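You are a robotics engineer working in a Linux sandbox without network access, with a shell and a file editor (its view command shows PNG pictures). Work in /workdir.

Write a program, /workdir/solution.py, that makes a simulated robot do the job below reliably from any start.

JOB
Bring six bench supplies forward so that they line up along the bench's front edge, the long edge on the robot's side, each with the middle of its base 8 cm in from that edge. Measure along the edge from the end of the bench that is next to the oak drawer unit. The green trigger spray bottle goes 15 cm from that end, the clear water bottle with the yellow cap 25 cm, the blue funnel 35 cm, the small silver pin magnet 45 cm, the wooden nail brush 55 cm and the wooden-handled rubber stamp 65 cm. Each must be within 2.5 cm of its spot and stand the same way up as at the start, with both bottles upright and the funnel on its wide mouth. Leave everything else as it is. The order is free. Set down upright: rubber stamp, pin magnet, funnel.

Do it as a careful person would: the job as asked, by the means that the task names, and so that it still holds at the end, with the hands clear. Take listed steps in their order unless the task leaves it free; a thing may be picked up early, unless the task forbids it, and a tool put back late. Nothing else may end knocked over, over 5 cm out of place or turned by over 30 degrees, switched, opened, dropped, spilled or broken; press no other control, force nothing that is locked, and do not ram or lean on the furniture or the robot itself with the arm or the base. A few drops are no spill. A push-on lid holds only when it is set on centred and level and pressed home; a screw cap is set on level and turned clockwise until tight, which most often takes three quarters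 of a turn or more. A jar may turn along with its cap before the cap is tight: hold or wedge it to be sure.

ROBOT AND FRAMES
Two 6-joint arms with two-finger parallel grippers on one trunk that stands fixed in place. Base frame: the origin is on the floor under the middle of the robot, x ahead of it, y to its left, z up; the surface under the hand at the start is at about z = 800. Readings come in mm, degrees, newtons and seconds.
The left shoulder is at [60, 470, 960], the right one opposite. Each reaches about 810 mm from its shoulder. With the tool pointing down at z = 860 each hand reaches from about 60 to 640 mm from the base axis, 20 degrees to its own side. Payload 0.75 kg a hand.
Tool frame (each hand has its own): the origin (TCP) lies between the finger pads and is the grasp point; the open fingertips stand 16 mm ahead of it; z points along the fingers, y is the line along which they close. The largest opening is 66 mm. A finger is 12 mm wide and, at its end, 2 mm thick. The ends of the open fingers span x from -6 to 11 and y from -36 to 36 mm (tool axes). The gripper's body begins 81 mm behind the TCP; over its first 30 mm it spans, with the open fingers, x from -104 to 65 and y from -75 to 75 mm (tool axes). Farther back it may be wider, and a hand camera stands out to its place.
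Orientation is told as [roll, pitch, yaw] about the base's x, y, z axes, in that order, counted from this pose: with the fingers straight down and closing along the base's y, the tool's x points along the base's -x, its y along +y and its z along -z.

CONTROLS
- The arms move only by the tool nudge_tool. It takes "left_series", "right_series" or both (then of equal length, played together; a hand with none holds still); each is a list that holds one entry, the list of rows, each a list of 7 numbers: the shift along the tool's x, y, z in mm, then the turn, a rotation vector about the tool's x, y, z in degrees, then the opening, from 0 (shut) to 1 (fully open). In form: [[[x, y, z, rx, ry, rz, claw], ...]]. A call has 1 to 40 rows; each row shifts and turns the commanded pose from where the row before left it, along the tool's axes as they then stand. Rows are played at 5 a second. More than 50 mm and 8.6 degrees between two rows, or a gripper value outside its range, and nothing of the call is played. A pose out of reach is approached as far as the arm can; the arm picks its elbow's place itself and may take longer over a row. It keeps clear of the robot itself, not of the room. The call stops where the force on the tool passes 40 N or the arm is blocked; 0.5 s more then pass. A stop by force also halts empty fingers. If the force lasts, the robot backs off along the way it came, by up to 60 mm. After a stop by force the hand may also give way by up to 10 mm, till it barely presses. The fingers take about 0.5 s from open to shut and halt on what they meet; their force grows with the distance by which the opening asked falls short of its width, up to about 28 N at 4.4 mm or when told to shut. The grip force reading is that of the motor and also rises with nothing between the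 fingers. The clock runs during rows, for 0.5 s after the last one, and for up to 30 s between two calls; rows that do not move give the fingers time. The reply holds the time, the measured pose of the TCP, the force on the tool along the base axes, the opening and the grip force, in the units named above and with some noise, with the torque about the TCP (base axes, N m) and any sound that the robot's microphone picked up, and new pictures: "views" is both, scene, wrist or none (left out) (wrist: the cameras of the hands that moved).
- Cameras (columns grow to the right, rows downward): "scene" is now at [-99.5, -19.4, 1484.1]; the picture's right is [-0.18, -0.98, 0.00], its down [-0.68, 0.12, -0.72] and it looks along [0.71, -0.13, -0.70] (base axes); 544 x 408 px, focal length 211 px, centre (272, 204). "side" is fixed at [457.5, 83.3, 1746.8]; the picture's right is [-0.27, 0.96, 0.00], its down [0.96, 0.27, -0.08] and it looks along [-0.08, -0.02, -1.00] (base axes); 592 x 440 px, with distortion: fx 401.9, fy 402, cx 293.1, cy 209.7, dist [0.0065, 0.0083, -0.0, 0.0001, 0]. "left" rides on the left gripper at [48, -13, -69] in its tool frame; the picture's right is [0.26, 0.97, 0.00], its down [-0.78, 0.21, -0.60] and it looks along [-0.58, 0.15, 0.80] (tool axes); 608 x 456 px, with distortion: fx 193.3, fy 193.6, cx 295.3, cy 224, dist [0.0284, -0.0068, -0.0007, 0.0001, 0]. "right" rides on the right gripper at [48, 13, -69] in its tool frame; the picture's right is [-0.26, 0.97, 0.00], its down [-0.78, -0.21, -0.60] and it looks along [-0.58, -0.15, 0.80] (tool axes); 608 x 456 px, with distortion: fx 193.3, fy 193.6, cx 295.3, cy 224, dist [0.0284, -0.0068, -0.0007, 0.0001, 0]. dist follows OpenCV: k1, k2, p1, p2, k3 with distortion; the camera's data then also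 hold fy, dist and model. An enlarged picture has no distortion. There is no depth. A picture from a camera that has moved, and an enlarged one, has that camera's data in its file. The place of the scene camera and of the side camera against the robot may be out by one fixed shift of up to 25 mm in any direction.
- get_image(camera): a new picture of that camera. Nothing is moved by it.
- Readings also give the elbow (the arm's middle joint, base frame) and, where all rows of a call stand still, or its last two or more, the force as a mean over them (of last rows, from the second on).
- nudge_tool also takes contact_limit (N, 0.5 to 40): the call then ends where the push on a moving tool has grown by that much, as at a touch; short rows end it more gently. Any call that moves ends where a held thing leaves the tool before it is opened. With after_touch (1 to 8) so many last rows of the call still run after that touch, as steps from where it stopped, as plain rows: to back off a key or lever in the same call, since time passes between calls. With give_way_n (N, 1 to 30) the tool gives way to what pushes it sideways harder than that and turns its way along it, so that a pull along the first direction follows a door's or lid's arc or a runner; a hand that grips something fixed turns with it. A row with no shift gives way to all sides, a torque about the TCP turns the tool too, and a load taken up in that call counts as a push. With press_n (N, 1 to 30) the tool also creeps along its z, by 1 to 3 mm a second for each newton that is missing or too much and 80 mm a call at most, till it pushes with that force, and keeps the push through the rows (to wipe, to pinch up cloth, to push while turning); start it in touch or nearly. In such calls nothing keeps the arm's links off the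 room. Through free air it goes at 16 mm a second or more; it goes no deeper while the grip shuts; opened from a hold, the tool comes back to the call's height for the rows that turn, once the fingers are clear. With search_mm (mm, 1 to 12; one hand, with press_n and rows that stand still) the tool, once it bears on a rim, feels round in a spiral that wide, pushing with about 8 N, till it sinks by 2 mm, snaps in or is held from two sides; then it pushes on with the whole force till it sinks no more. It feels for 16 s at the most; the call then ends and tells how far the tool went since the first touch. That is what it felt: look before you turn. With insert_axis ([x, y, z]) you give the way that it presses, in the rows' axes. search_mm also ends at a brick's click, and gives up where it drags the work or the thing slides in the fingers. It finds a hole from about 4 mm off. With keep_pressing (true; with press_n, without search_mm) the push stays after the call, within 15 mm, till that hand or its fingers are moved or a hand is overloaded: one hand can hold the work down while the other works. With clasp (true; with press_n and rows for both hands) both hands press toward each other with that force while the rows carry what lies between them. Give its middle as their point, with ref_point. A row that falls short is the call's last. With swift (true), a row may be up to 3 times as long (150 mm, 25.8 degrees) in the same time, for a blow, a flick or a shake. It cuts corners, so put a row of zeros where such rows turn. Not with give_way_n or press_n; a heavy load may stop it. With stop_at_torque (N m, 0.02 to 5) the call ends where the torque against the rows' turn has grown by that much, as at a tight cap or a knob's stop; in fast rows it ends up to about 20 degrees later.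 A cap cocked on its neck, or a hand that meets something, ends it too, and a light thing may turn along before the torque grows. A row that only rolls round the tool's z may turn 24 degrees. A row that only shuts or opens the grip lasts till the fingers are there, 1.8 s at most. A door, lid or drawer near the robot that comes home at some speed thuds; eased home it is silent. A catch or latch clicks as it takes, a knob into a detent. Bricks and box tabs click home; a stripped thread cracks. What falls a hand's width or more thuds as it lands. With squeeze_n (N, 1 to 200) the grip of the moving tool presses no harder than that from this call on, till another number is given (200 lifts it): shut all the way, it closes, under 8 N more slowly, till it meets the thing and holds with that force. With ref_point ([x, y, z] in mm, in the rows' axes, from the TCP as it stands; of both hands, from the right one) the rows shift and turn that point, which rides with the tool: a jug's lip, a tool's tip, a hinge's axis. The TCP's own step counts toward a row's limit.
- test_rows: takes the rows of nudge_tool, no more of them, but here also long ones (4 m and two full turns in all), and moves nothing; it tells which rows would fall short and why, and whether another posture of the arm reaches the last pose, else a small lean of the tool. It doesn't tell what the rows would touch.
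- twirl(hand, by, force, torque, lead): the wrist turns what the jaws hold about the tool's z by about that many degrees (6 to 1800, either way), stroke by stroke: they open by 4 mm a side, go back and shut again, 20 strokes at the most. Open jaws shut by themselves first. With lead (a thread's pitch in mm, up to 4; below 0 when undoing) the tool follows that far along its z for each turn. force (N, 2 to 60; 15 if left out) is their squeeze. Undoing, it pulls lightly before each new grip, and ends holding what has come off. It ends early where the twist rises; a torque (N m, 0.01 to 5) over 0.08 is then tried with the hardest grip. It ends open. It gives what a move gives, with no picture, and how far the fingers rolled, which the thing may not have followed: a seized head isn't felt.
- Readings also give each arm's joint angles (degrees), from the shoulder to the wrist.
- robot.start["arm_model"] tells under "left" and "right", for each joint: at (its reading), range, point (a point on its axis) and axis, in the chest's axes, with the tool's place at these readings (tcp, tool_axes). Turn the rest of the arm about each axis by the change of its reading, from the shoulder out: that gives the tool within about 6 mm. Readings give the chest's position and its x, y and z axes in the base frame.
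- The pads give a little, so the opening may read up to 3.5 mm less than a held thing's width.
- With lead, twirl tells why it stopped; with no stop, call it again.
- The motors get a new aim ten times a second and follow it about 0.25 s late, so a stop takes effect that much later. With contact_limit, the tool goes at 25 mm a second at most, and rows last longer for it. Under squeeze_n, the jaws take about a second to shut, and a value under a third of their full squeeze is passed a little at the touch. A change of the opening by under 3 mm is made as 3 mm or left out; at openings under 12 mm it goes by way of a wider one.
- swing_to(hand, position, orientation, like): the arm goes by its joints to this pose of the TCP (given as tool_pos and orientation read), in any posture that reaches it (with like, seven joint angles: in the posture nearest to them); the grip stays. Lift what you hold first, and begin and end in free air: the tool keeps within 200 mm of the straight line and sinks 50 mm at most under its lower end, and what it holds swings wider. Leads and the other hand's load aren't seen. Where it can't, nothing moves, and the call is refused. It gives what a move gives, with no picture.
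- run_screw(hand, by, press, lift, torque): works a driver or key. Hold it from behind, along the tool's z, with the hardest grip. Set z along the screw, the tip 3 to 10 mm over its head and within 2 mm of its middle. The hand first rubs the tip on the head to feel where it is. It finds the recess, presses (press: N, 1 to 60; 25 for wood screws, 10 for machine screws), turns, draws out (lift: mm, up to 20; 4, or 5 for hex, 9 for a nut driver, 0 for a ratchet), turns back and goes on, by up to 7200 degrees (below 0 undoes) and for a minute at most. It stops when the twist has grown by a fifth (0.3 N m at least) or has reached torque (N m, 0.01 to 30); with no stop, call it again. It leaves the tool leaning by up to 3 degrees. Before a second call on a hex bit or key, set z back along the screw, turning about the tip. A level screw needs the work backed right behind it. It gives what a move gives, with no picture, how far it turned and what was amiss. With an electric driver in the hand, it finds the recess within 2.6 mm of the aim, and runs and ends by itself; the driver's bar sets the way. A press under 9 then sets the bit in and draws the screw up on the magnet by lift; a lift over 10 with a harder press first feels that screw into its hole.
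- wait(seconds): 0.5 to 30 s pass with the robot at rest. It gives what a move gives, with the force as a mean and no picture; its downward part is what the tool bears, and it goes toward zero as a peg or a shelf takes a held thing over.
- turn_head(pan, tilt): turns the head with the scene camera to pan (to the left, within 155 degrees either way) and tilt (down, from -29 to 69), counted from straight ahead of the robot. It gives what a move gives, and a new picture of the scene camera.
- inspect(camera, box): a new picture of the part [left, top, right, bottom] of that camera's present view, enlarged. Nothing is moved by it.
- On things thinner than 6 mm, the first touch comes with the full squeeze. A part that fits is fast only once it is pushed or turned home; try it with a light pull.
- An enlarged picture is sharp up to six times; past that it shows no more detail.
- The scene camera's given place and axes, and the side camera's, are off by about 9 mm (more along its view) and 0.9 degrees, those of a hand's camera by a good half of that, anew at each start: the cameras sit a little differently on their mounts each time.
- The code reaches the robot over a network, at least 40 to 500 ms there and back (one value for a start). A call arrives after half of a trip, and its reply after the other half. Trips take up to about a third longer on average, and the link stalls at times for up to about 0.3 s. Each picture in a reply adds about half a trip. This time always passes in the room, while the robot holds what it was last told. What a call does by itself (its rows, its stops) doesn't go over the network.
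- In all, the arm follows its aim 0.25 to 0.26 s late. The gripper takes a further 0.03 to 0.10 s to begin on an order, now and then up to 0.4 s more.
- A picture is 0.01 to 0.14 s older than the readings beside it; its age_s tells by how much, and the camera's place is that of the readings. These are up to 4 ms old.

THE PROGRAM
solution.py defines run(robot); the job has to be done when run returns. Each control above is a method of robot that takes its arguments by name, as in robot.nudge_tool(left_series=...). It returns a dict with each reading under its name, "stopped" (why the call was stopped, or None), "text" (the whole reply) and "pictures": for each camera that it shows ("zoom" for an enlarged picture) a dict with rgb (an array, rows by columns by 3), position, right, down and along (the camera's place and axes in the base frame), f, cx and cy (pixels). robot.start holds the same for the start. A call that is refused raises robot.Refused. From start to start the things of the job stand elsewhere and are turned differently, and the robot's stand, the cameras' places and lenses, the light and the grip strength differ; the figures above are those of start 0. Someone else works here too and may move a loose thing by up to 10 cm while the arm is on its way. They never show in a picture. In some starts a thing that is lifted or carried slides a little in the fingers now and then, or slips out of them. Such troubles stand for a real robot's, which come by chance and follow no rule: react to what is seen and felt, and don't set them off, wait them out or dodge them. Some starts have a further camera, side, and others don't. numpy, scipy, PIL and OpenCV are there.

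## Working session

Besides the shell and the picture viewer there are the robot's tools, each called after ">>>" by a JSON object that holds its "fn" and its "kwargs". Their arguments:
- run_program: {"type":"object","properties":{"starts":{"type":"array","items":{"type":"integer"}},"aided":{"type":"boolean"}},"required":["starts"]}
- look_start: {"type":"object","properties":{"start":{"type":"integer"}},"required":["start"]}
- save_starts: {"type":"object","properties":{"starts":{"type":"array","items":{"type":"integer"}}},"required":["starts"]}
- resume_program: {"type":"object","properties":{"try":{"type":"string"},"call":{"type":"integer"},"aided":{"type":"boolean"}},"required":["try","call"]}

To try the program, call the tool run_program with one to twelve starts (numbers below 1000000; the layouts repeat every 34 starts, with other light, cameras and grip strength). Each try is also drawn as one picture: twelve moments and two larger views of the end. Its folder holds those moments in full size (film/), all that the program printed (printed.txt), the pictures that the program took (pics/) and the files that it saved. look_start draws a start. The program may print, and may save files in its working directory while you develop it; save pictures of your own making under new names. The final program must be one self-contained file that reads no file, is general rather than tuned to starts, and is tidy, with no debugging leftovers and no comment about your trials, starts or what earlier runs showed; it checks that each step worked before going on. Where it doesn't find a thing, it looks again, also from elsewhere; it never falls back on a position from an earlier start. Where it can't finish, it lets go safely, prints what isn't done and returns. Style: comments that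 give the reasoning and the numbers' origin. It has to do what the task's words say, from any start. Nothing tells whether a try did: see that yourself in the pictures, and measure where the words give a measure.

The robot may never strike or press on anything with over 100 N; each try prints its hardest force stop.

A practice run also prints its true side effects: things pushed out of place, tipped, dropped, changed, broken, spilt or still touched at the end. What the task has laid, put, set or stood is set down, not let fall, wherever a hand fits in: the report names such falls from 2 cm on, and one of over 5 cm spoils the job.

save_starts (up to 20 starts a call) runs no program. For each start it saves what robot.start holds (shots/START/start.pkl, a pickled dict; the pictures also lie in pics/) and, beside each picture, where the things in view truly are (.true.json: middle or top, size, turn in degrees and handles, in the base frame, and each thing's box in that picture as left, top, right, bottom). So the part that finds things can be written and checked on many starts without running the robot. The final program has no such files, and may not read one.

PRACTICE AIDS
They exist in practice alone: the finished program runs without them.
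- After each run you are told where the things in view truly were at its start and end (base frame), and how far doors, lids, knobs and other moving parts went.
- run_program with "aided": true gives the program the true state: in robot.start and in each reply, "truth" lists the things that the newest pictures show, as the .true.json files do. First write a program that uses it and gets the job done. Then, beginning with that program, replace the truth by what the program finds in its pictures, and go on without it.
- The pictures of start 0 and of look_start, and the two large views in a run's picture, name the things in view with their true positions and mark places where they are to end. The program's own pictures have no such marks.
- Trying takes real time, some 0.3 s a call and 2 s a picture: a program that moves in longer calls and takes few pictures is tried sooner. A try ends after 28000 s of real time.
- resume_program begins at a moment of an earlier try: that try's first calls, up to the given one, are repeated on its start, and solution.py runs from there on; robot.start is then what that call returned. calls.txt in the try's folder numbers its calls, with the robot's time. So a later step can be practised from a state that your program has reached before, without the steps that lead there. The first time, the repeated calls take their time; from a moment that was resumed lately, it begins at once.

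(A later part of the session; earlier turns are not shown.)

```bash
cd /workdir && cat src/p3.py; cat src/dev.py; cat ev.sh mvs.sh t6.py
```

```text
# ------------------------------------------------------------------ planning
# Costs are near 0 for a roomy, easy move, near 1 for a tight one and NEVER for a collision.

NEVER = 100.0
BACK_OFF = 80.0         # a grip is approached and left along the fingers, from this far
CARRY = 30.0            # above the bench: more than the arm's sag, too little to harm in a fall
TILTS, HEADINGS = np.arange(0, 81, 10.0), np.arange(-180, 180, 10.0)
SWINGS = wrap(HEADINGS - HEADINGS[:, None])     # from each heading to each other one

# The hand as boxes (x from, to, half width, z from, to) in the tool's axes.  They share out the
# span that the robot's description gives, as the pictures of the hand show it.
HAND_BOXES = np.array([(-45, 45, 75, -125, -62), (-108, -40, 28, -150, -78), (33, 65, 32, -100, -53),
                       (-40, 40, 45, -230, -125)], float)
FINGER_BOXES = np.array([(-6, 11, 8, -5, 16), (-14, 18, 21, -30, -5), (-27, 28, 40, -62, -30)], float)
FOREARM_RADIUS = 48.0
PLATFORM = (175.0, 905.0)       # the robot's own deck ends at this x and z


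def spot_of(bench, kind):
    return bench.place(np.array([EDGE_IN, kind.along, 0.0]))


def boxes_of(opening):
    return np.vstack([HAND_BOXES, FINGER_BOXES + [0, 0, opening / 2, 0, 0]])


def hand_gap(poses, boxes, points):
    """The distance between points and the hand's boxes, for each pose."""
    gap = np.full(len(poses), np.inf)
    if len(points):
        R = axes_of(poses).astype(np.float32)
        x, y, z = np.moveaxis(flip(R) @ points.T.astype(np.float32) - flip(R) @ poses[:, :3, None].astype(np.float32), 1, 0)
        for x0, x1, half, z0, z1 in boxes.tolist():
            out = np.maximum(np.maximum(x0 - x, x - x1), 0) ** 2 + np.maximum(abs(y) - half, 0) ** 2
            gap = np.minimum(gap, (out + np.maximum(np.maximum(z0 - z, z - z1), 0) ** 2).min(1))
    return np.sqrt(gap)


def tightness(gap, touch=4.0, roomy=35.0):
    return np.where(gap < touch, NEVER, 3 * ramp(gap, roomy, touch) ** 2)


def strain(arm, poses):
    """The cost of postures that are stretched, near a singularity, or near the bench or the deck."""
    q, stretch = arm.joints(poses, 1)
    # (value, from where it costs, where it is ruled out): the arm is straight at 606 mm, the
    # joints end at 70, 126 and 175 degrees, and a straight wrist cannot be steered.
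    limits = [(stretch, 530, 598), (stretch, 260, 170), (q[:, 1], 60, 68), (abs(q[:, 3]), 35, 150),
              (q[:, 4], 35, 15), (q[:, 4], 100, 120), (abs(q[:, 5]), 90, 160)]
    R = axes_of(poses)
    corners = np.array([(x, side * half, z) for x0, x1, half, z0, z1 in HAND_BOXES
                        for x in (x0, x1) for side in (-1, 1) for z in (z0, z1)])
    x, _, z = np.moveaxis(R @ corners.T + poses[:, :3, None], 1, 0)
    limits += [(z.min(1) - TOP, 30, 8), (np.maximum(x - PLATFORM[0], z - PLATFORM[1]).min(1), 35, 8)]
    shares = np.array([ramp(*limit) for limit in limits])
    return np.where(shares.max(0) < 1, 3 * (shares ** 3).sum(0), NEVER)


def hauling(arm, kind, start, end):
    """The cost of drawing a bottle in from one reach of the wrist to another.

    From far out it is rather swung round at the same reach, and turned inward by the wrist.
    """
    return kind.heavy * 14 * ramp(start, arm.lifts_to - 15, arm.lifts_to + 15) ** 2 * ramp(start - end, 0, 8)


def crowding(arm, poses, opening, points, roomy=35.0):
    """The cost of the hand or the forearm being near points."""
    gap = hand_gap(poses, boxes_of(opening), points)
    high = points[points[:, 2] > TOP + 90]      # the forearm never comes lower than this
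    if len(high):
        joints = chain(arm.shoulder, joints_for(arm.shoulder, poses[:, :3], axes_of(poses))[0])[2]
        along = np.linspace(joints[:, 2], joints[:, 3], 8)
        gap = np.minimum(gap, cKDTree(high).query(along, distance_upper_bound=100)[0].min(0) - FOREARM_RADIUS - 5)
    return tightness(gap, 4, roomy)


def backed_off(poses, distance):
    """Poses drawn back along the fingers, and up if those lie flat."""
    way = -axes_of(poses)[..., 2] + UP * ramp(poses[..., 4:], 30, 70) * 0.4
    return poses + np.concatenate([way * distance, 0 * way[..., :2]], -1)


def on_approach(cost, poses):
    """The worst of a cost on the last stretch to each pose."""
    return np.max([cost(backed_off(poses, distance)) for distance in (0, BACK_OFF / 2, BACK_OFF)], 0)


def all_grips(kind, place):
    """Every pose that has the gripped part of a thing at a place, by tilt and heading."""
    tilt, heading = np.meshgrid(TILTS, HEADINGS, indexing="ij")
    return np.c_[np.tile(place + UP * kind.height, (tilt.size, 1)), heading.ravel(), tilt.ravel()]


def askew(thing, heading):
    """By how much closing fingers turn a flat thing into line with them."""
    return wrap(2 * (heading - thing.yaw)) / 2 if thing.kind.flat else 0 * heading


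def route(arm, start, end, cost, bend):
    """The best of many smooth curves between two poses, as (cost, poses).

    Their two control points scatter by bend, in polar terms; shorter curves are tried first.
    """
    t = np.linspace(0, 1, 28)[:, None]
    chance = np.random.default_rng(0)
    pulls = chance.normal(size=(2, 300, 1, 5)) * bend * np.linspace(0, 1, 300)[:, None, None]
    pulls[..., 2] = abs(pulls[..., 2])
    a, b = polar(arm.shoulder, np.array([start, end]))
    curves = from_polar(arm.shoulder, a + (b - a) * t + 3 * t * (1 - t) * ((1 - t) * pulls[0] + t * pulls[1]))
    detours = np.linalg.norm(np.diff(curves, axis=1), axis=2).sum(1) / 500
    ends = cost(np.array([start, end])).max()
    best = NEVER, curves[0]
    for batch in np.argsort(detours).reshape(-1, 10):
        # A look at a few poses of each curve rules out most of them.
        costs = cost(curves[batch, 4::6].reshape(-1, 5)).reshape(len(batch), -1)
        batch = batch[detours[batch] + costs.max(1).clip(ends) + costs.mean(1) < best[0] - 0.1]
        if not len(batch):
            continue
        costs = cost(curves[batch].reshape(-1, 5)).reshape(len(batch), -1)
        totals = detours[batch] + costs.max(1) + costs.mean(1)
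        if totals.min() < best[0]:
            best = totals.min(), curves[batch[totals.argmin()]]
    return best


def free_route(arm, start, end, opening, points):
    """A way for the empty hand.  It keeps above the bottles where it can: things may be moved."""
    def cost(poses):
        low = ramp(poses[:, 2], TOP + 290, TOP + 150)
        return strain(arm, poses) + crowding(arm, poses, opening, points, 60) + 2 * low
    return route(arm, start, end, cost, np.array([18, 120, 200, 20, 10]))


def carrying_route(arm, start, end, thing, points, clutter):
    """A way for a thing that is gripped at the start, as low over the bench as can be."""
    load = (thin(thing.points, 20) - start[:3]) @ axes_of(start)
    trees = cKDTree(points), cKDTree(clutter)
    farthest = polar(arm.shoulder, np.array([start, end]))[:, 1].max()

    def cost(poses):
        carried = load @ flip(axes_of(poses)) + poses[:, None, :3]
        gap, stray = (tree.query(carried, distance_upper_bound=45)[0].min(1) for tree in trees)
        return (strain(arm, poses) + hauling(arm, thing.kind, polar(arm.shoulder, poses)[:, 1], farthest)
                + crowding(arm, poses, 30, points) + tightness(gap, 6, 45) + tightness(stray, 6, 30).clip(0, 4))

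    # A bottle that starts and ends far out keeps its reach on the way.
    held_out = thing.kind.heavy and polar(arm.shoulder, np.array([start, end]))[:, 1].min() > arm.lifts_to - 10
    bend = np.array([25, 0 if held_out else 180, 0, 35, 0])
    best = NEVER, None
    for height, risk in ((CARRY, 0), (115, 14), (265, 22)):      # over nothing, small things, all
        if best[0] > risk:
            rise = np.linspace(CARRY / 3, height, 8)[:, None] * np.eye(5)[2]
            total, way = route(arm, start + rise[-1], end + rise[-1], cost, bend)
            total += risk + cost(np.vstack([start + rise, end + rise])).max() / 2
            best = (total, way) if total < min(best[0], NEVER / 2) else best
    return best


class Site:
    """The costs of having a thing in the fingers at one place, by arm, tilt and heading."""

    def __init__(self, arms, thing, clutter, as_it_stands, failed=()):
        self.arms, self.thing, self.poses = arms, thing, all_grips(thing.kind, thing.p)
        own = 0.5 * ((self.poses[:, 4] - 25) / 40) ** 2       # a little tilt shows the camera more
        if as_it_stands:
            # The grip has some five times the torque that it takes to turn a bottle on the bench.
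            off = abs(askew(thing, self.poses[:, 3]))
            own += np.where(off > 26, NEVER, 1.5 * (off / 26) ** 2)
            own += tightness(hand_gap(self.poses, HAND_BOXES, thing.points), 3, 15)
        for grip in failed:     # what has not worked from one side is tried from another
            own += 2 * np.exp(-((self.poses - grip) ** 2).sum(1) / 25 ** 2)
        self.base = np.array([own + on_approach(lambda poses: strain(arm, poses), self.poses) for arm in arms])
        self.base += self.near(clutter).clip(0, 3)
        self.known = {}

    def near(self, points):
        cost = np.zeros_like(self.base)
        close = points[np.linalg.norm(points[:, :2] - self.thing.p[:2], axis=1) < 330]
        for arm, row, possible in zip(self.arms, cost, self.base < NEVER):
            if possible.any() and len(close):
                row[possible] = on_approach(lambda poses: crowding(arm, poses, self.thing.kind.opening, close),
                                            self.poses[possible])
        return cost

    def among(self, others):
        """The costs as [arm, tilt, heading], and the cost of the thing itself standing here."""
        for other in others:
            if other not in self.known:
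                self.known[other] = self.near(other.points), gap_between(self.thing.points, other.points)
        hand = self.base + sum(self.known[other][0] for other in others)
        gap = min([np.inf] + [self.known[other][1] for other in others])
        return hand.reshape(len(self.arms), len(TILTS), -1), float(tightness(gap, 8, 16))


def pairings(arms, kind, take, start, put, end):
    """The costs of a move between two places as [arm, tilt, first heading, last heading].

    A thing has to keep its tilt to stay upright, so only the heading changes on the way.
    """
    costs = take[..., None] + put[..., None, :] + (SWINGS / 120) ** 2
    for arm, row in zip(arms, costs if kind.heavy else ()):
        a, b = (polar(arm.shoulder, all_grips(kind, place))[:, 1].reshape(len(TILTS), -1) for place in (start, end))
        row += hauling(arm, kind, a[..., None], b[..., None, :])
    return costs


Move = collections.namedtuple("Move", "cost arm thing place grip way_in way_over")


class Planner:
    """Chooses the next move, with the moves after it in mind."""

    DETOUR = 9.0        # the cost of setting a thing down on the way and gripping it anew

    def __init__(self, arms, bench, things, unfinished, clutter, failures):
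        self.arms, self.bench, self.things, self.clutter = arms, bench, things, clutter
        self.unfinished = frozenset(unfinished)
        # Till its grip is chosen, a thing is taken to end with its long side across the row.
        self.ends = {thing: Body(spot_of(bench, thing.kind), bench.R, kind=thing.kind) for thing in unfinished}
        self.sites = {thing: (Site(arms, thing, clutter, True, failures[thing.kind]), Site(arms, end, clutter, False))
                      for thing, end in self.ends.items()}
        self.totals = {frozenset(): 0.0}

    def others(self, thing, left):
        """The other things as they stand when only some are left to be moved."""
        return [other if other in left else self.ends.get(other, other) for other in self.things if other is not thing]

    def step(self, thing, left):
        """The cost of moving this thing next and then the rest of those left, in their best order."""
        (take, _), (put, spot) = (site.among(self.others(thing, left)) for site in self.sites[thing])
        own = min((take.min(2) + put.min(2)).min() + spot, take.min() + self.DETOUR)
        rest = left - {thing}
        if rest not in self.totals:
            self.totals[rest] = min(self.step(other, rest) for other in rest)
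        return own + self.totals[rest]

    def next_move(self):
        moves = []
        for thing in sorted(self.unfinished, key=lambda thing: self.step(thing, self.unfinished)):
            later = self.totals[self.unfinished - {thing}]
            if all(self.step(thing, self.unfinished) + 1 < total for total, _ in moves):
                move = self.move_to(thing, self.sites[thing][1])
                moves += [(move.cost + later, move)] if move else []
        # Rather than force a tight move, a thing is set aside; it costs a move more.
        for thing in sorted(self.unfinished, key=lambda thing: self.step(thing, self.unfinished)):
            later = self.totals[self.unfinished - {thing}] + self.DETOUR
            if all(later + 1 < total for total, _ in moves):
                move = self.move_aside(thing)
                moves += [(move.cost + later, move)] if move else []
        return min(moves, key=lambda entry: entry[0])[1] if moves else None

    def move_to(self, thing, site):
        """The best way to bring a thing to a site, or None."""
        others = self.others(thing, self.unfinished)
        points, neighbours = cloud(others), cloud(others + self.others(thing, frozenset()))
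        take, put = self.sites[thing][0].among(others)[0], site.among(others)[0]
        # The room that the thing has at the site, now and in the end, for each turn that it may get.
        tree, standing = cKDTree(points), cKDTree(neighbours)
        turned = thing.kind.skin @ flip(about(2, HEADINGS)) + site.thing.p
        room = (tightness(tree.query(turned, distance_upper_bound=50)[0].min(1), 8, 16)
                + tightness(standing.query(turned, distance_upper_bound=50)[0].min(1), 8, 45).clip(0, 4) / 2)
        room = np.max([np.roll(room, steps) for steps in range(-2, 3)], 0)      # it may turn by 20 degrees more
        yaws = (thing.yaw + askew(thing, HEADINGS))[:, None] + SWINGS
        costs = (pairings(self.arms, thing.kind, take, thing.p, put, site.thing.p)
                 + room[np.round((yaws + 180) / 10).astype(int) % len(HEADINGS)])
        best = None
        choices = costs.reshape(-1, len(HEADINGS) ** 2)
        for choice in np.argsort(choices.min(1))[:4]:
            cost = choices[choice].min()
            if cost >= (best.cost - 1.5 if best else NEVER):
                break
            arm, tilt = self.arms[choice // len(TILTS)], TILTS[choice % len(TILTS)]
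            first, last = divmod(choices[choice].argmin(), len(HEADINGS))
            lift = UP * thing.kind.height
            grip = np.r_[thing.p + lift, HEADINGS[first], tilt]
            release = np.r_[site.thing.p + lift, HEADINGS[first] + SWINGS[first, last], tilt]
            over, way_over = carrying_route(arm, grip, release, thing, points, self.clutter)
            if over < NEVER and (best is None or cost + over < best.cost):
                into, way_in = free_route(arm, arm.rest, backed_off(grip, BACK_OFF), thing.kind.opening, cloud(self.things))
                if into < NEVER:
                    best = Move(cost + over, arm, thing, site.thing.p, grip, way_in, way_over)
        return best

    def move_aside(self, thing):
        """A move to a free place that blocks no spot and from which the thing's own is in reach."""
        others = self.others(thing, self.unfinished)
        taken = np.vstack([cloud(others + self.others(thing, frozenset())), self.clutter])[:, :2]
        places = self.bench.place(np.array([(x, y, 0.0) for x in range(80, 400, 35) for y in range(100, 800, 35)]))
        room = cKDTree(taken).query(places[:, :2])[0] - np.linalg.norm(thing.kind.skin[:, :2], axis=1).max()
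        places = places[(room > 15) & (np.linalg.norm(places - thing.p, axis=1) > 60)]
        take, goal = self.sites[thing][0].among(others)[0], self.ends[thing].p
        put = self.sites[thing][1].base.reshape(take.shape)
        costs = []
        for place in places:
            here = np.array([strain(arm, all_grips(thing.kind, place)) for arm in self.arms]).reshape(take.shape)
            costs.append(pairings(self.arms, thing.kind, take, thing.p, here, place).min()
                         + pairings(self.arms, thing.kind, here, place, put, goal).min()
                         + (np.linalg.norm(place - thing.p) + np.linalg.norm(place - goal)) / 500)
        moves = [self.move_to(thing, Site(self.arms, Body(places[k], thing.R, kind=thing.kind), self.clutter, False))
                 for k in np.argsort(costs)[:5] if costs[k] < NEVER]
        return min(filter(None, moves), key=lambda move: move.cost, default=None)


# ================================================================== development hooks
import pickle, time, traceback
_LOG, _TXT, _TRUTH = [], [], {}
_TN = {'trigger spray bottle':'spray bottle','water bottle':'water bottle','funnel':'funnel','nail brush':'nail brush','rubber stamp':'rubber stamp','steel pin magnet':'pin magnet'}
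np.set_printoptions(precision=1, suppress=True, linewidth=200)
def _say(*a):
    _TXT.append(' '.join(str(x) for x in a))
    with open(_OUT, 'a') as f: f.write(_TXT[-1] + '\n')
_OUT = 'dev.txt'
def _slim(r):
    r = dict(r); r.pop('arm_model', None)
    if r.get('pictures'):
        r['pictures'] = {k: dict(p, rgb=None) for k, p in r['pictures'].items()}
    return r
class _Spy:
    def __init__(s, robot): s.robot, s.start, s.Refused = robot, robot.start, robot.Refused; _LOG.append(('start', {}, _slim(robot.start))); s.t = 0
    def __getattr__(s, name):
        def call(**kw):
            r = getattr(s.robot, name)(**kw); _LOG.append((name, kw, _slim(r))); s.t = r.get('time', s.t)
            for t in r.get('truth') or []: _TRUTH[_TN.get(t['name'], t['name'])] = t
            if r.get('stopped') or 'out of reach' in r['text'] or 'sound' in r['text']: _say('!! call', len(_LOG) - 1, r.get('stopped'), [l for l in r['text'].split('\n') if 'reach' in l or 'sound' in l])
            return r
        return call
def _wrap(cls, name, after=None, before=None):
    f = getattr(cls, name)
    def g(self, *a, **k):
        st = before(self, *a, **k) if before else None
        try: out = f(self, *a, **k)
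        except Trouble as e: _say('   TROUBLE in', name, e); raise
        if after: after(self, st, out, *a, **k)
        return out
    setattr(cls, name, g)
def _true(name):
    t, b = _TRUTH.get(name), _TRUTH.get('laminate bench')
    if t and b: return np.array(t['centre'][:2]) + about(2, t['yaw'])[:2, 0] * {'funnel': -10, 'spray bottle': 9.5}.get(name, 0) - np.array(b['centre'][:2]) + [540, 1100]
def _surveyed(job, st, out, *a):
    txt = []
    for k in KINDS:
        t = job.things.get(k)
        if t is None: txt.append(k.name[:5] + ' MISSING'); continue
        l = job.bench.own_axes(t).p[:2]; tr = _true(k.name)
        txt.append('%s %s%s' % (k.name[:5], l.round().astype(int), '' if tr is None else ' e%s' % (l - tr).round().astype(int)))
    _say('survey@%d' % (len(_LOG) - 1), ' '.join(txt), 'clutter', len(job.clutter))
def _looked(job, st, view, arm, target=None, first=False):
    d = arm.tool.offset_from(st[0]); T = target or None
    bs = job.bodies(); sh = [agreement(view, bs, b) for b in bs]
    _say('  look@%d' % (len(_LOG) - 1), arm.side[0], 'd', d[:3], np.degrees(d[3:]), 'agree', ' '.join('%.1f' % s if n > 10 else '-' for s, n in sh),
         ('target d%s cr%.2f' % ((T.p - st[1])[:2], credit(view, job.bodies(T), T))) if T else '',
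         ('held d%s lean%.1f z%.1f w%.1f true %s' % (arm.held.p - st[1], arm.tool.carry(arm.held).lean, arm.tool.carry(arm.held).p[2] - TOP, arm.width, _held(job, arm))) if arm.held else '')
    _VIEWS.append((len(_LOG) - 1, view.carrier.p, view.carrier.R, arm.mount.p, arm.mount.R, arm.width, [(b.kind and b.kind.name, b.p, b.R) for b in bs], arm.held and (arm.held.kind.name, arm.held.p, arm.held.R), arm.q))
def _held(job, arm):
    n = arm.held.kind.name; t = _TRUTH.get(n)
    if t and _true(n) is not None: return 'e%s z%.1f lean%s' % (job.bench.own_axes(arm.tool.carry(arm.held)).p[:2] - _true(n), t['foot_top_z'][0] - TOP, t['tilt'])
_VIEWS = []
_wrap(Job, 'survey', _surveyed)
_wrap(Job, 'look', _looked, lambda job, arm, target=None, first=False: (arm.tool, (target or arm.held or ORIGIN).p.copy()))
_wrap(Job, 'carry_out', None, lambda job, m: _say('MOVE@%d t%.0f' % (len(_LOG) - 1, job.robot.t), m.thing.kind.name, m.arm.side, m.grip, '->', m.way_over[-1], 'cost %.1f' % m.cost))
_wrap(Job, 'take', lambda job, st, out, m: _say('  gripped w', m.arm.width, 'miss', m.arm.tool.p - m.arm.pose[:3]))
_wrap(Job, 'set_down', lambda job, st, out, arm: _say('  down@%d' % (len(_LOG) - 1), 'z %.1f' % (arm.tool.carry(arm.held).points[:, 2].min() - TOP), 'calls', len(_LOG) - st), lambda job, arm: len(_LOG))
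_wrap(Arm, 'find_mount', lambda arm, st, out: _say('mount', arm.side, arm.mount.offset_from(st) * [1, 1, 1, 57, 57, 57]), lambda arm: arm.mount.copy())
_wrap(Arm, 'settle', lambda arm, st, out, w: _say('     settle %.1f: %.1f -> %.1f in %d' % (w, st[0], arm.miss(), len(_LOG) - st[1])) if len(_LOG) > st[1] else None, lambda arm, w: (arm.miss(), len(_LOG)))
_DRIVES = []
_wrap(Arm, 'drive', lambda arm, st, out, path, learn=True: out and _DRIVES.append((len(_LOG) - 1, arm.side, st, path, arm.q, joints_for(arm.shoulder, arm.command.p, arm.command.R)[0], arm.sense.copy(), arm.held and arm.held.kind.name, learn)), lambda arm, *a, **k: arm.q)
_run = run
def run(robot):
    import resource
    try: resource.setrlimit(resource.RLIMIT_DATA, (1500 << 20,) * 2)
    except Exception as e: _say('no limit', e)
    spy = _Spy(robot); t0 = time.time()
    try: _run(spy)
    except Exception: _say(traceback.format_exc()); print(traceback.format_exc()[-400:])
    finally:
        _say('END t', spy.t, 'calls', len(_LOG), 'real %.0f' % (time.time() - t0), 'rss', resource.getrusage(0).ru_maxrss >> 10)
        pickle.dump((_LOG, _VIEWS), open('log.pkl', 'wb')); pickle.dump(_DRIVES, open('drives.pkl', 'wb'))
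# events of runs: ev.sh 018
for d in runs/$1*; do echo "== ${d#runs/}"; grep -E 'MOVE|!!|TROUB|gripped|down@|END|Trace|Error' $d/dev.txt | grep -v 'TROUBLE in \(drive\|take\|set_down\|settle\)' | sed 's/  */ /g; s/\[ /[/g; s/ (.* hand): the / /; s/ on the tool.*//; s/;.*//; s/stopped in //; s/ miss.*//; s/\.0\b//g; s/\. / /g; s/\.\]/]/g' | awk '/^MOVE/{printf "%s%s", (line~/!!|TROUB|Error/?line "\n":""), ""; line=$0; next} /^END/{printf "%s%s\n", (line~/!!|TROUB|Error/?line "\n":""), $0; next} {line=line " |" $0}' | cut -c1-330; done
awk -v a="MOVE@$2 " 'index($0,a)==1{f=1;print;next} f&&/^MOVE/{exit} f' runs/$1/dev.txt | sed 's/  */ /g; s/\[ /[/g; s/(.* hand): the / /; s/on the tool.*//; s/ true None//' | cut -c1-200
from dv import *
import tbl,sys
class FR:
    def __init__(s,st): s.start=st
def sim(s,jit=0,seed=0):
    T=true_things(tbl.truth(s).values());st=pickle.load(open(f'shots/{s}/start.pkl','rb'))
    if len(T)<7: return print(s,'incomplete',list(T))
    arms=[Arm(FR(st),h) for h in('left','right')];b=T.pop('bench');th=list(T.values());out=[];t0=time.time()
    if jit:
        rg=np.random.default_rng(seed+s);t=th[rg.integers(6)];p=t.p.copy()
        while 1:
            a=rg.uniform(0,6.3);t.p=p+jit*np.array([np.cos(a),np.sin(a),0])
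            if gap_between(t.points,cloud([o for o in th if o is not t]))>15 and t.p[0]<720: break
        out.append('J:'+t.kind.name[:3])
    for k in range(12):
        un=[t for t in th if np.linalg.norm(t.p-spot_of(b,t.kind))>5]
        if not un: break
        m=Planner(arms,b,th,un,np.zeros((1,3)),{k:[] for k in KINDS}).next_move()
        if m is None: out.append('STUCK '+str([(t.kind.name,t.p[:2].tolist()) for t in un]));break
        t=m.thing;t.R=about(2,t.yaw+askew(t,m.grip[3])+m.way_over[-1,3]-m.grip[3]);t.p=m.place.copy()
        out.append('%s%s%s t%d %d>%d%s c%.1f'%(t.kind.name.split()[-1][:3] if 'bottle' not in t.kind.name else t.kind.name[:3],'' if np.linalg.norm(t.p-spot_of(b,t.kind))<5 else '*',m.arm.side[0].upper(),m.grip[4],m.grip[3],m.way_over[-1,3],(' HIGH' if m.way_over[0,2]-m.grip[2]>50 else '')+(' w%d>%d'%tuple(polar(m.arm.shoulder,m.way_over[[0,-1]])[:,1]) if t.kind.heavy else ''),m.cost))
    print(s,'%.0fs'%(time.time()-t0),'|'.join(out),flush=True)
if __name__=='__main__':
    for s in range(int(sys.argv[1]),int(sys.argv[2])): sim(s,int(sys.argv[3]) if len(sys.argv)>3 else 0)
```

```bash
cd /workdir && cat src/p0.py
```

```text
"""Line up six bench supplies along the front edge of the bench.

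The head camera maps the bench: outlines of simple solid models are fitted to enlarged
pictures.  The same fit, in a hand's own camera, tells where that hand truly is, which the
joint readings give only to some degrees.  A planner chooses the order, the hand and the lean of
each grip.  Every step is checked, and after every move the bench is mapped anew.

Units are mm, degrees and N.  Rotation vectors inside fits are in radians.
"""
import collections
import itertools

import cv2
import numpy as np
from scipy.linalg import block_diag
from scipy.spatial import ConvexHull, cKDTree
from scipy.spatial.transform import Rotation

TOP = 800.0                     # the bench top; the map takes it as exact
UP = np.array([0.0, 0.0, 1.0])
EDGE_IN = 80.0                  # from the task: every base this far in from the front edge


class Trouble(Exception):
    """A step did not work; the hand has to let go, withdraw and look again."""


class Stopped(Trouble):
    """The robot has cut a move short."""


# ------------------------------------------------------------------ rotations

def about(axis, degrees):
    """Rotation matrices about the x, y or z axis (0, 1, 2), for an angle or an array of them."""
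    a = np.radians(np.asarray(degrees, float))
    i, j = (axis + 1) % 3, (axis + 2) % 3
    R = np.zeros(a.shape + (3, 3))
    R[..., axis, axis] = 1
    R[..., i, i] = R[..., j, j] = np.cos(a)
    R[..., j, i], R[..., i, j] = np.sin(a), -np.sin(a)
    return R


def turn(vector):
    return Rotation.from_rotvec(vector).as_matrix()


def vector_of(R):
    return Rotation.from_matrix(R).as_rotvec()


def flip(R):
    return np.swapaxes(R, -1, -2)


def wrap(degrees):
    return (degrees + 180) % 360 - 180


def ramp(x, zero, one):
    return np.clip((x - zero) / (one - zero), 0, 1)


def spread(mm, degrees):
    """Covariance of a pose from the deviations of its place and of its turn, per axis."""
    return np.diag(np.r_[np.ones(3) * mm, np.radians(np.ones(3) * degrees)] ** 2) + 1e-12 * np.eye(6)


# ------------------------------------------------------------------ the things
# Each thing is a list of (colour, points) whose convex hulls make up its solid, with the origin
# in the middle of its base.  The sizes were measured on enlarged pictures of the things.

def rings(*levels, n=24, power=2.0):
    """Level rings (z, radius[, radius along y[, middle's x]]); a higher power squares them."""
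    t = np.arange(n) * 2 * np.pi / n
    k = (abs(np.cos(t)) ** power + abs(np.sin(t)) ** power) ** (-1 / power)
    points = []
    for z, rx, *more in levels:
        ry, x = (more + [0])[:2] if more else (rx, 0)
        points.append(np.c_[x + rx * k * np.cos(t), ry * k * np.sin(t), np.full(n, z)])
    return np.vstack(points)


def slab(*corners):
    """A solid that is symmetric in y, from its corners (x, half width, z)."""
    return np.array([(x, side * w, z) for x, w, z in corners for side in (-1, 1)], float)


def thin(points, cell):
    return points[np.unique(np.round(points / cell), axis=0, return_index=True)[1]]


def skin(parts, cell=10.0):
    """Points about a cell apart on the surface of a solid, for judging clearances."""
    points = []
    for _, corners in parts:
        for triangle in corners[ConvexHull(corners).simplices]:
            n = int(np.ptp(triangle, axis=0).max() / (cell / 2)) + 1
            mix = np.array([(i, j, n - i - j) for i in range(n + 1) for j in range(n + 1 - i)]) / n
            points.append(mix @ triangle)
    return thin(np.vstack(points), cell)


class Kind:
    """What is known of one of the six things, and how it is gripped.

    parts: the solid; the first part is searched for by its colour, a part with none only hides.
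    along: its spot, from the end of the bench.   period: the turn after which it looks the same.
    height, width: of the gripped place, on its axis.   flat: gripped on the faces across its y.
    least: the credit that a find needs, between what the thing and what look-alikes earn.
    """

    def __init__(self, name, along, period, height, width, parts, flat=False, heavy=False, least=0.5):
        self.name, self.along, self.period, self.height, self.width = name, along, period, height, width
        self.parts, self.flat, self.heavy, self.least = parts, flat, heavy, least
        self.skin = skin(parts)
        self.opening = min(width + 30, 62)      # 12 to 15 mm of play for each finger
        self.squeeze = 28 if heavy else 20      # a full bottle needs the whole grip force


# The spots are the task's, except that the funnel (115 mm across) and the water bottle (64 mm)
# would stand only 10 mm apart there: they and their neighbours give way by up to 6 of the 25 mm
# allowed.  The spray bottle is held by its head, well behind the trigger, and the magnet so high
# that the fingertips stay above its wider base.
KINDS = [
    Kind("spray bottle", along=150 - 5, period=360, height=208, width=25, flat=True, heavy=True, parts=[
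        ("green", np.vstack([rings((0, 38, 24), (10, 40, 26), (80, 40, 26), n=32, power=2.5),
                             rings((100, 33, 23), (137, 14, 13))])),
        ("green", rings((137, 13), (163, 13), n=16)),
        ("orange", rings((163, 16.5), (181, 16.5))),
        ("orange", rings((181, 11), (196, 11), n=16)),
        ("white", slab((-45, 11, 204), (-45, 9, 226), (-12, 12, 195), (15, 12, 193), (24, 9, 224), (32, 12, 211))),
        ("white", slab((15, 12, 193), (32, 12, 211), (39, 11, 188), (33, 11, 184))),
        ("orange", slab((-59, 7.5, 208), (-59, 7.5, 223), (-45, 7.5, 208), (-45, 7.5, 223))),
        ("orange", slab((-47, 7, 178), (-40, 7, 178), (-44, 7, 201), (-35, 7, 201))),
        ("orange", slab((-47, 7, 178), (-40, 7, 178), (-44, 7, 157), (-40, 7, 157)))]),
    Kind("water bottle", along=250 - 6, period=0, height=207, width=32, heavy=True, parts=[
        ("yellow", rings((198, 15.8), (215, 15.8), (217, 14))),
        ("clear", rings((0, 28), (14, 31.5), (128, 32.5), (158, 24), (198, 11))),
        (None, rings((196, 16.5), (198, 16.5)))]),
    Kind("funnel", along=350 + 6, period=360, height=100, width=15, parts=[
        ("blue", rings((0, 57.2), (5, 57.2), (71.5, 8.7), n=36)),
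        ("blue", rings((71.5, 8.7), (125, 5.9), n=16)),
        ("blue", rings((0, 16, 10, 61.5), (2, 16, 10, 61.5), n=12))]),
    Kind("rubber stamp", along=650, period=180, height=60, width=32, parts=[
        ("wood", rings((37.5, 7.8), (52.6, 14.1), (61.2, 16.2), (69.4, 14.2), (75, 9.5), (78, 3))),
        ("wood", rings((15, 7.8), (37.5, 7.8), n=16)),
        ("wood", rings((5, 31, 15.5), (15, 31, 15.5), n=48, power=14)),
        (None, rings((0, 29, 14), (5, 29, 14), n=16, power=14))]),
    Kind("nail brush", along=550, period=180, height=25, width=36, flat=True, least=0.72, parts=[
        ("wood", rings((16.3, 47.2, 18), (31.4, 47.2, 18), (34, 46, 15.7), n=48, power=6)),
        (None, rings((0, 41, 13), (16.3, 41, 13), n=16, power=6))]),
    Kind("pin magnet", along=450 + 3, period=0, height=28, width=15, least=0.6, parts=[
        ("steel", rings((3, 10.8), (4.5, 10.8), (8.5, 4.2))),
        ("steel", rings((22.5, 6.5), (24, 7.5), (26, 7.5))),
        (None, rings((0, 10), (3, 10))),        # its upright sides mirror the bench
        (None, rings((8.5, 4), (22.5, 4), n=12))]),
]

# The bench top, from its near corner by the drawer unit: x runs inward, y along the front edge.
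# It comes in squares along those two edges, so that a camera above it sees some of them whole.
BENCH = [("top", np.array([(x + i, y + j, 0.0) for i in (0, 160) for j in (0, 160)]))
         for x in range(0, 640, 160) for y in range(0, 960, 160) if x * y == 0]
PLATE = 36.0            # its thickness

# One finger in the tool's axes, y counted from its pad: the wedge at its end, whose straight edges
# were measured in the hand's camera, and the bulk behind it, which only hides things.
FINGER = [
    ("finger", np.array([(7.2, 0, 16), (-2.7, 0, 16), (27.4, 6.6, -55), (-27, 6.6, -55),
                         (17, 20.9, -31.9), (-12, 20.9, -31.9)])),
    (None, np.array([(x, y, z) for y, z in ((19, -27), (33, -31), (40, -45), (32, -62), (5, -62))
                     for x in (-22, 3 - 0.45 * z)]))]


class Body:
    """A solid, a camera or a hand at a pose in the map."""

    def __init__(self, p, R, parts=(), kind=None):
        self.p, self.R, self.kind = np.array(p, float), np.array(R, float), kind
        self.parts = kind.parts if kind else parts

    def copy(self):
        return Body(self.p, self.R, self.parts, self.kind)

    def place(self, points):
        return points @ self.R.T + self.p

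    def carry(self, rider):
        """A body that is given in this one's axes, in the map's."""
        return Body(self.place(rider.p), self.R @ rider.R, rider.parts, rider.kind)

    def own_axes(self, other):
        """A body of the map, in this one's axes."""
        return Body((other.p - self.p) @ self.R, self.R.T @ other.R, other.parts, other.kind)

    def offset_from(self, other):
        return np.r_[self.p - other.p, vector_of(self.R @ other.R.T)]

    @property
    def yaw(self):
        return np.degrees(np.arctan2(self.R[1, 0] - self.R[0, 1], self.R[0, 0] + self.R[1, 1]))

    @property
    def lean(self):
        return np.degrees(np.arccos(np.clip(self.R[2, 2], -1, 1)))

    @property
    def points(self):
        return self.place(self.kind.skin)


ORIGIN = Body(np.zeros(3), np.eye(3))


def fingers(opening):
    return [Body([0, side * opening / 2, 0], np.diag([1, side, 1]), FINGER) for side in (1, -1)]
```

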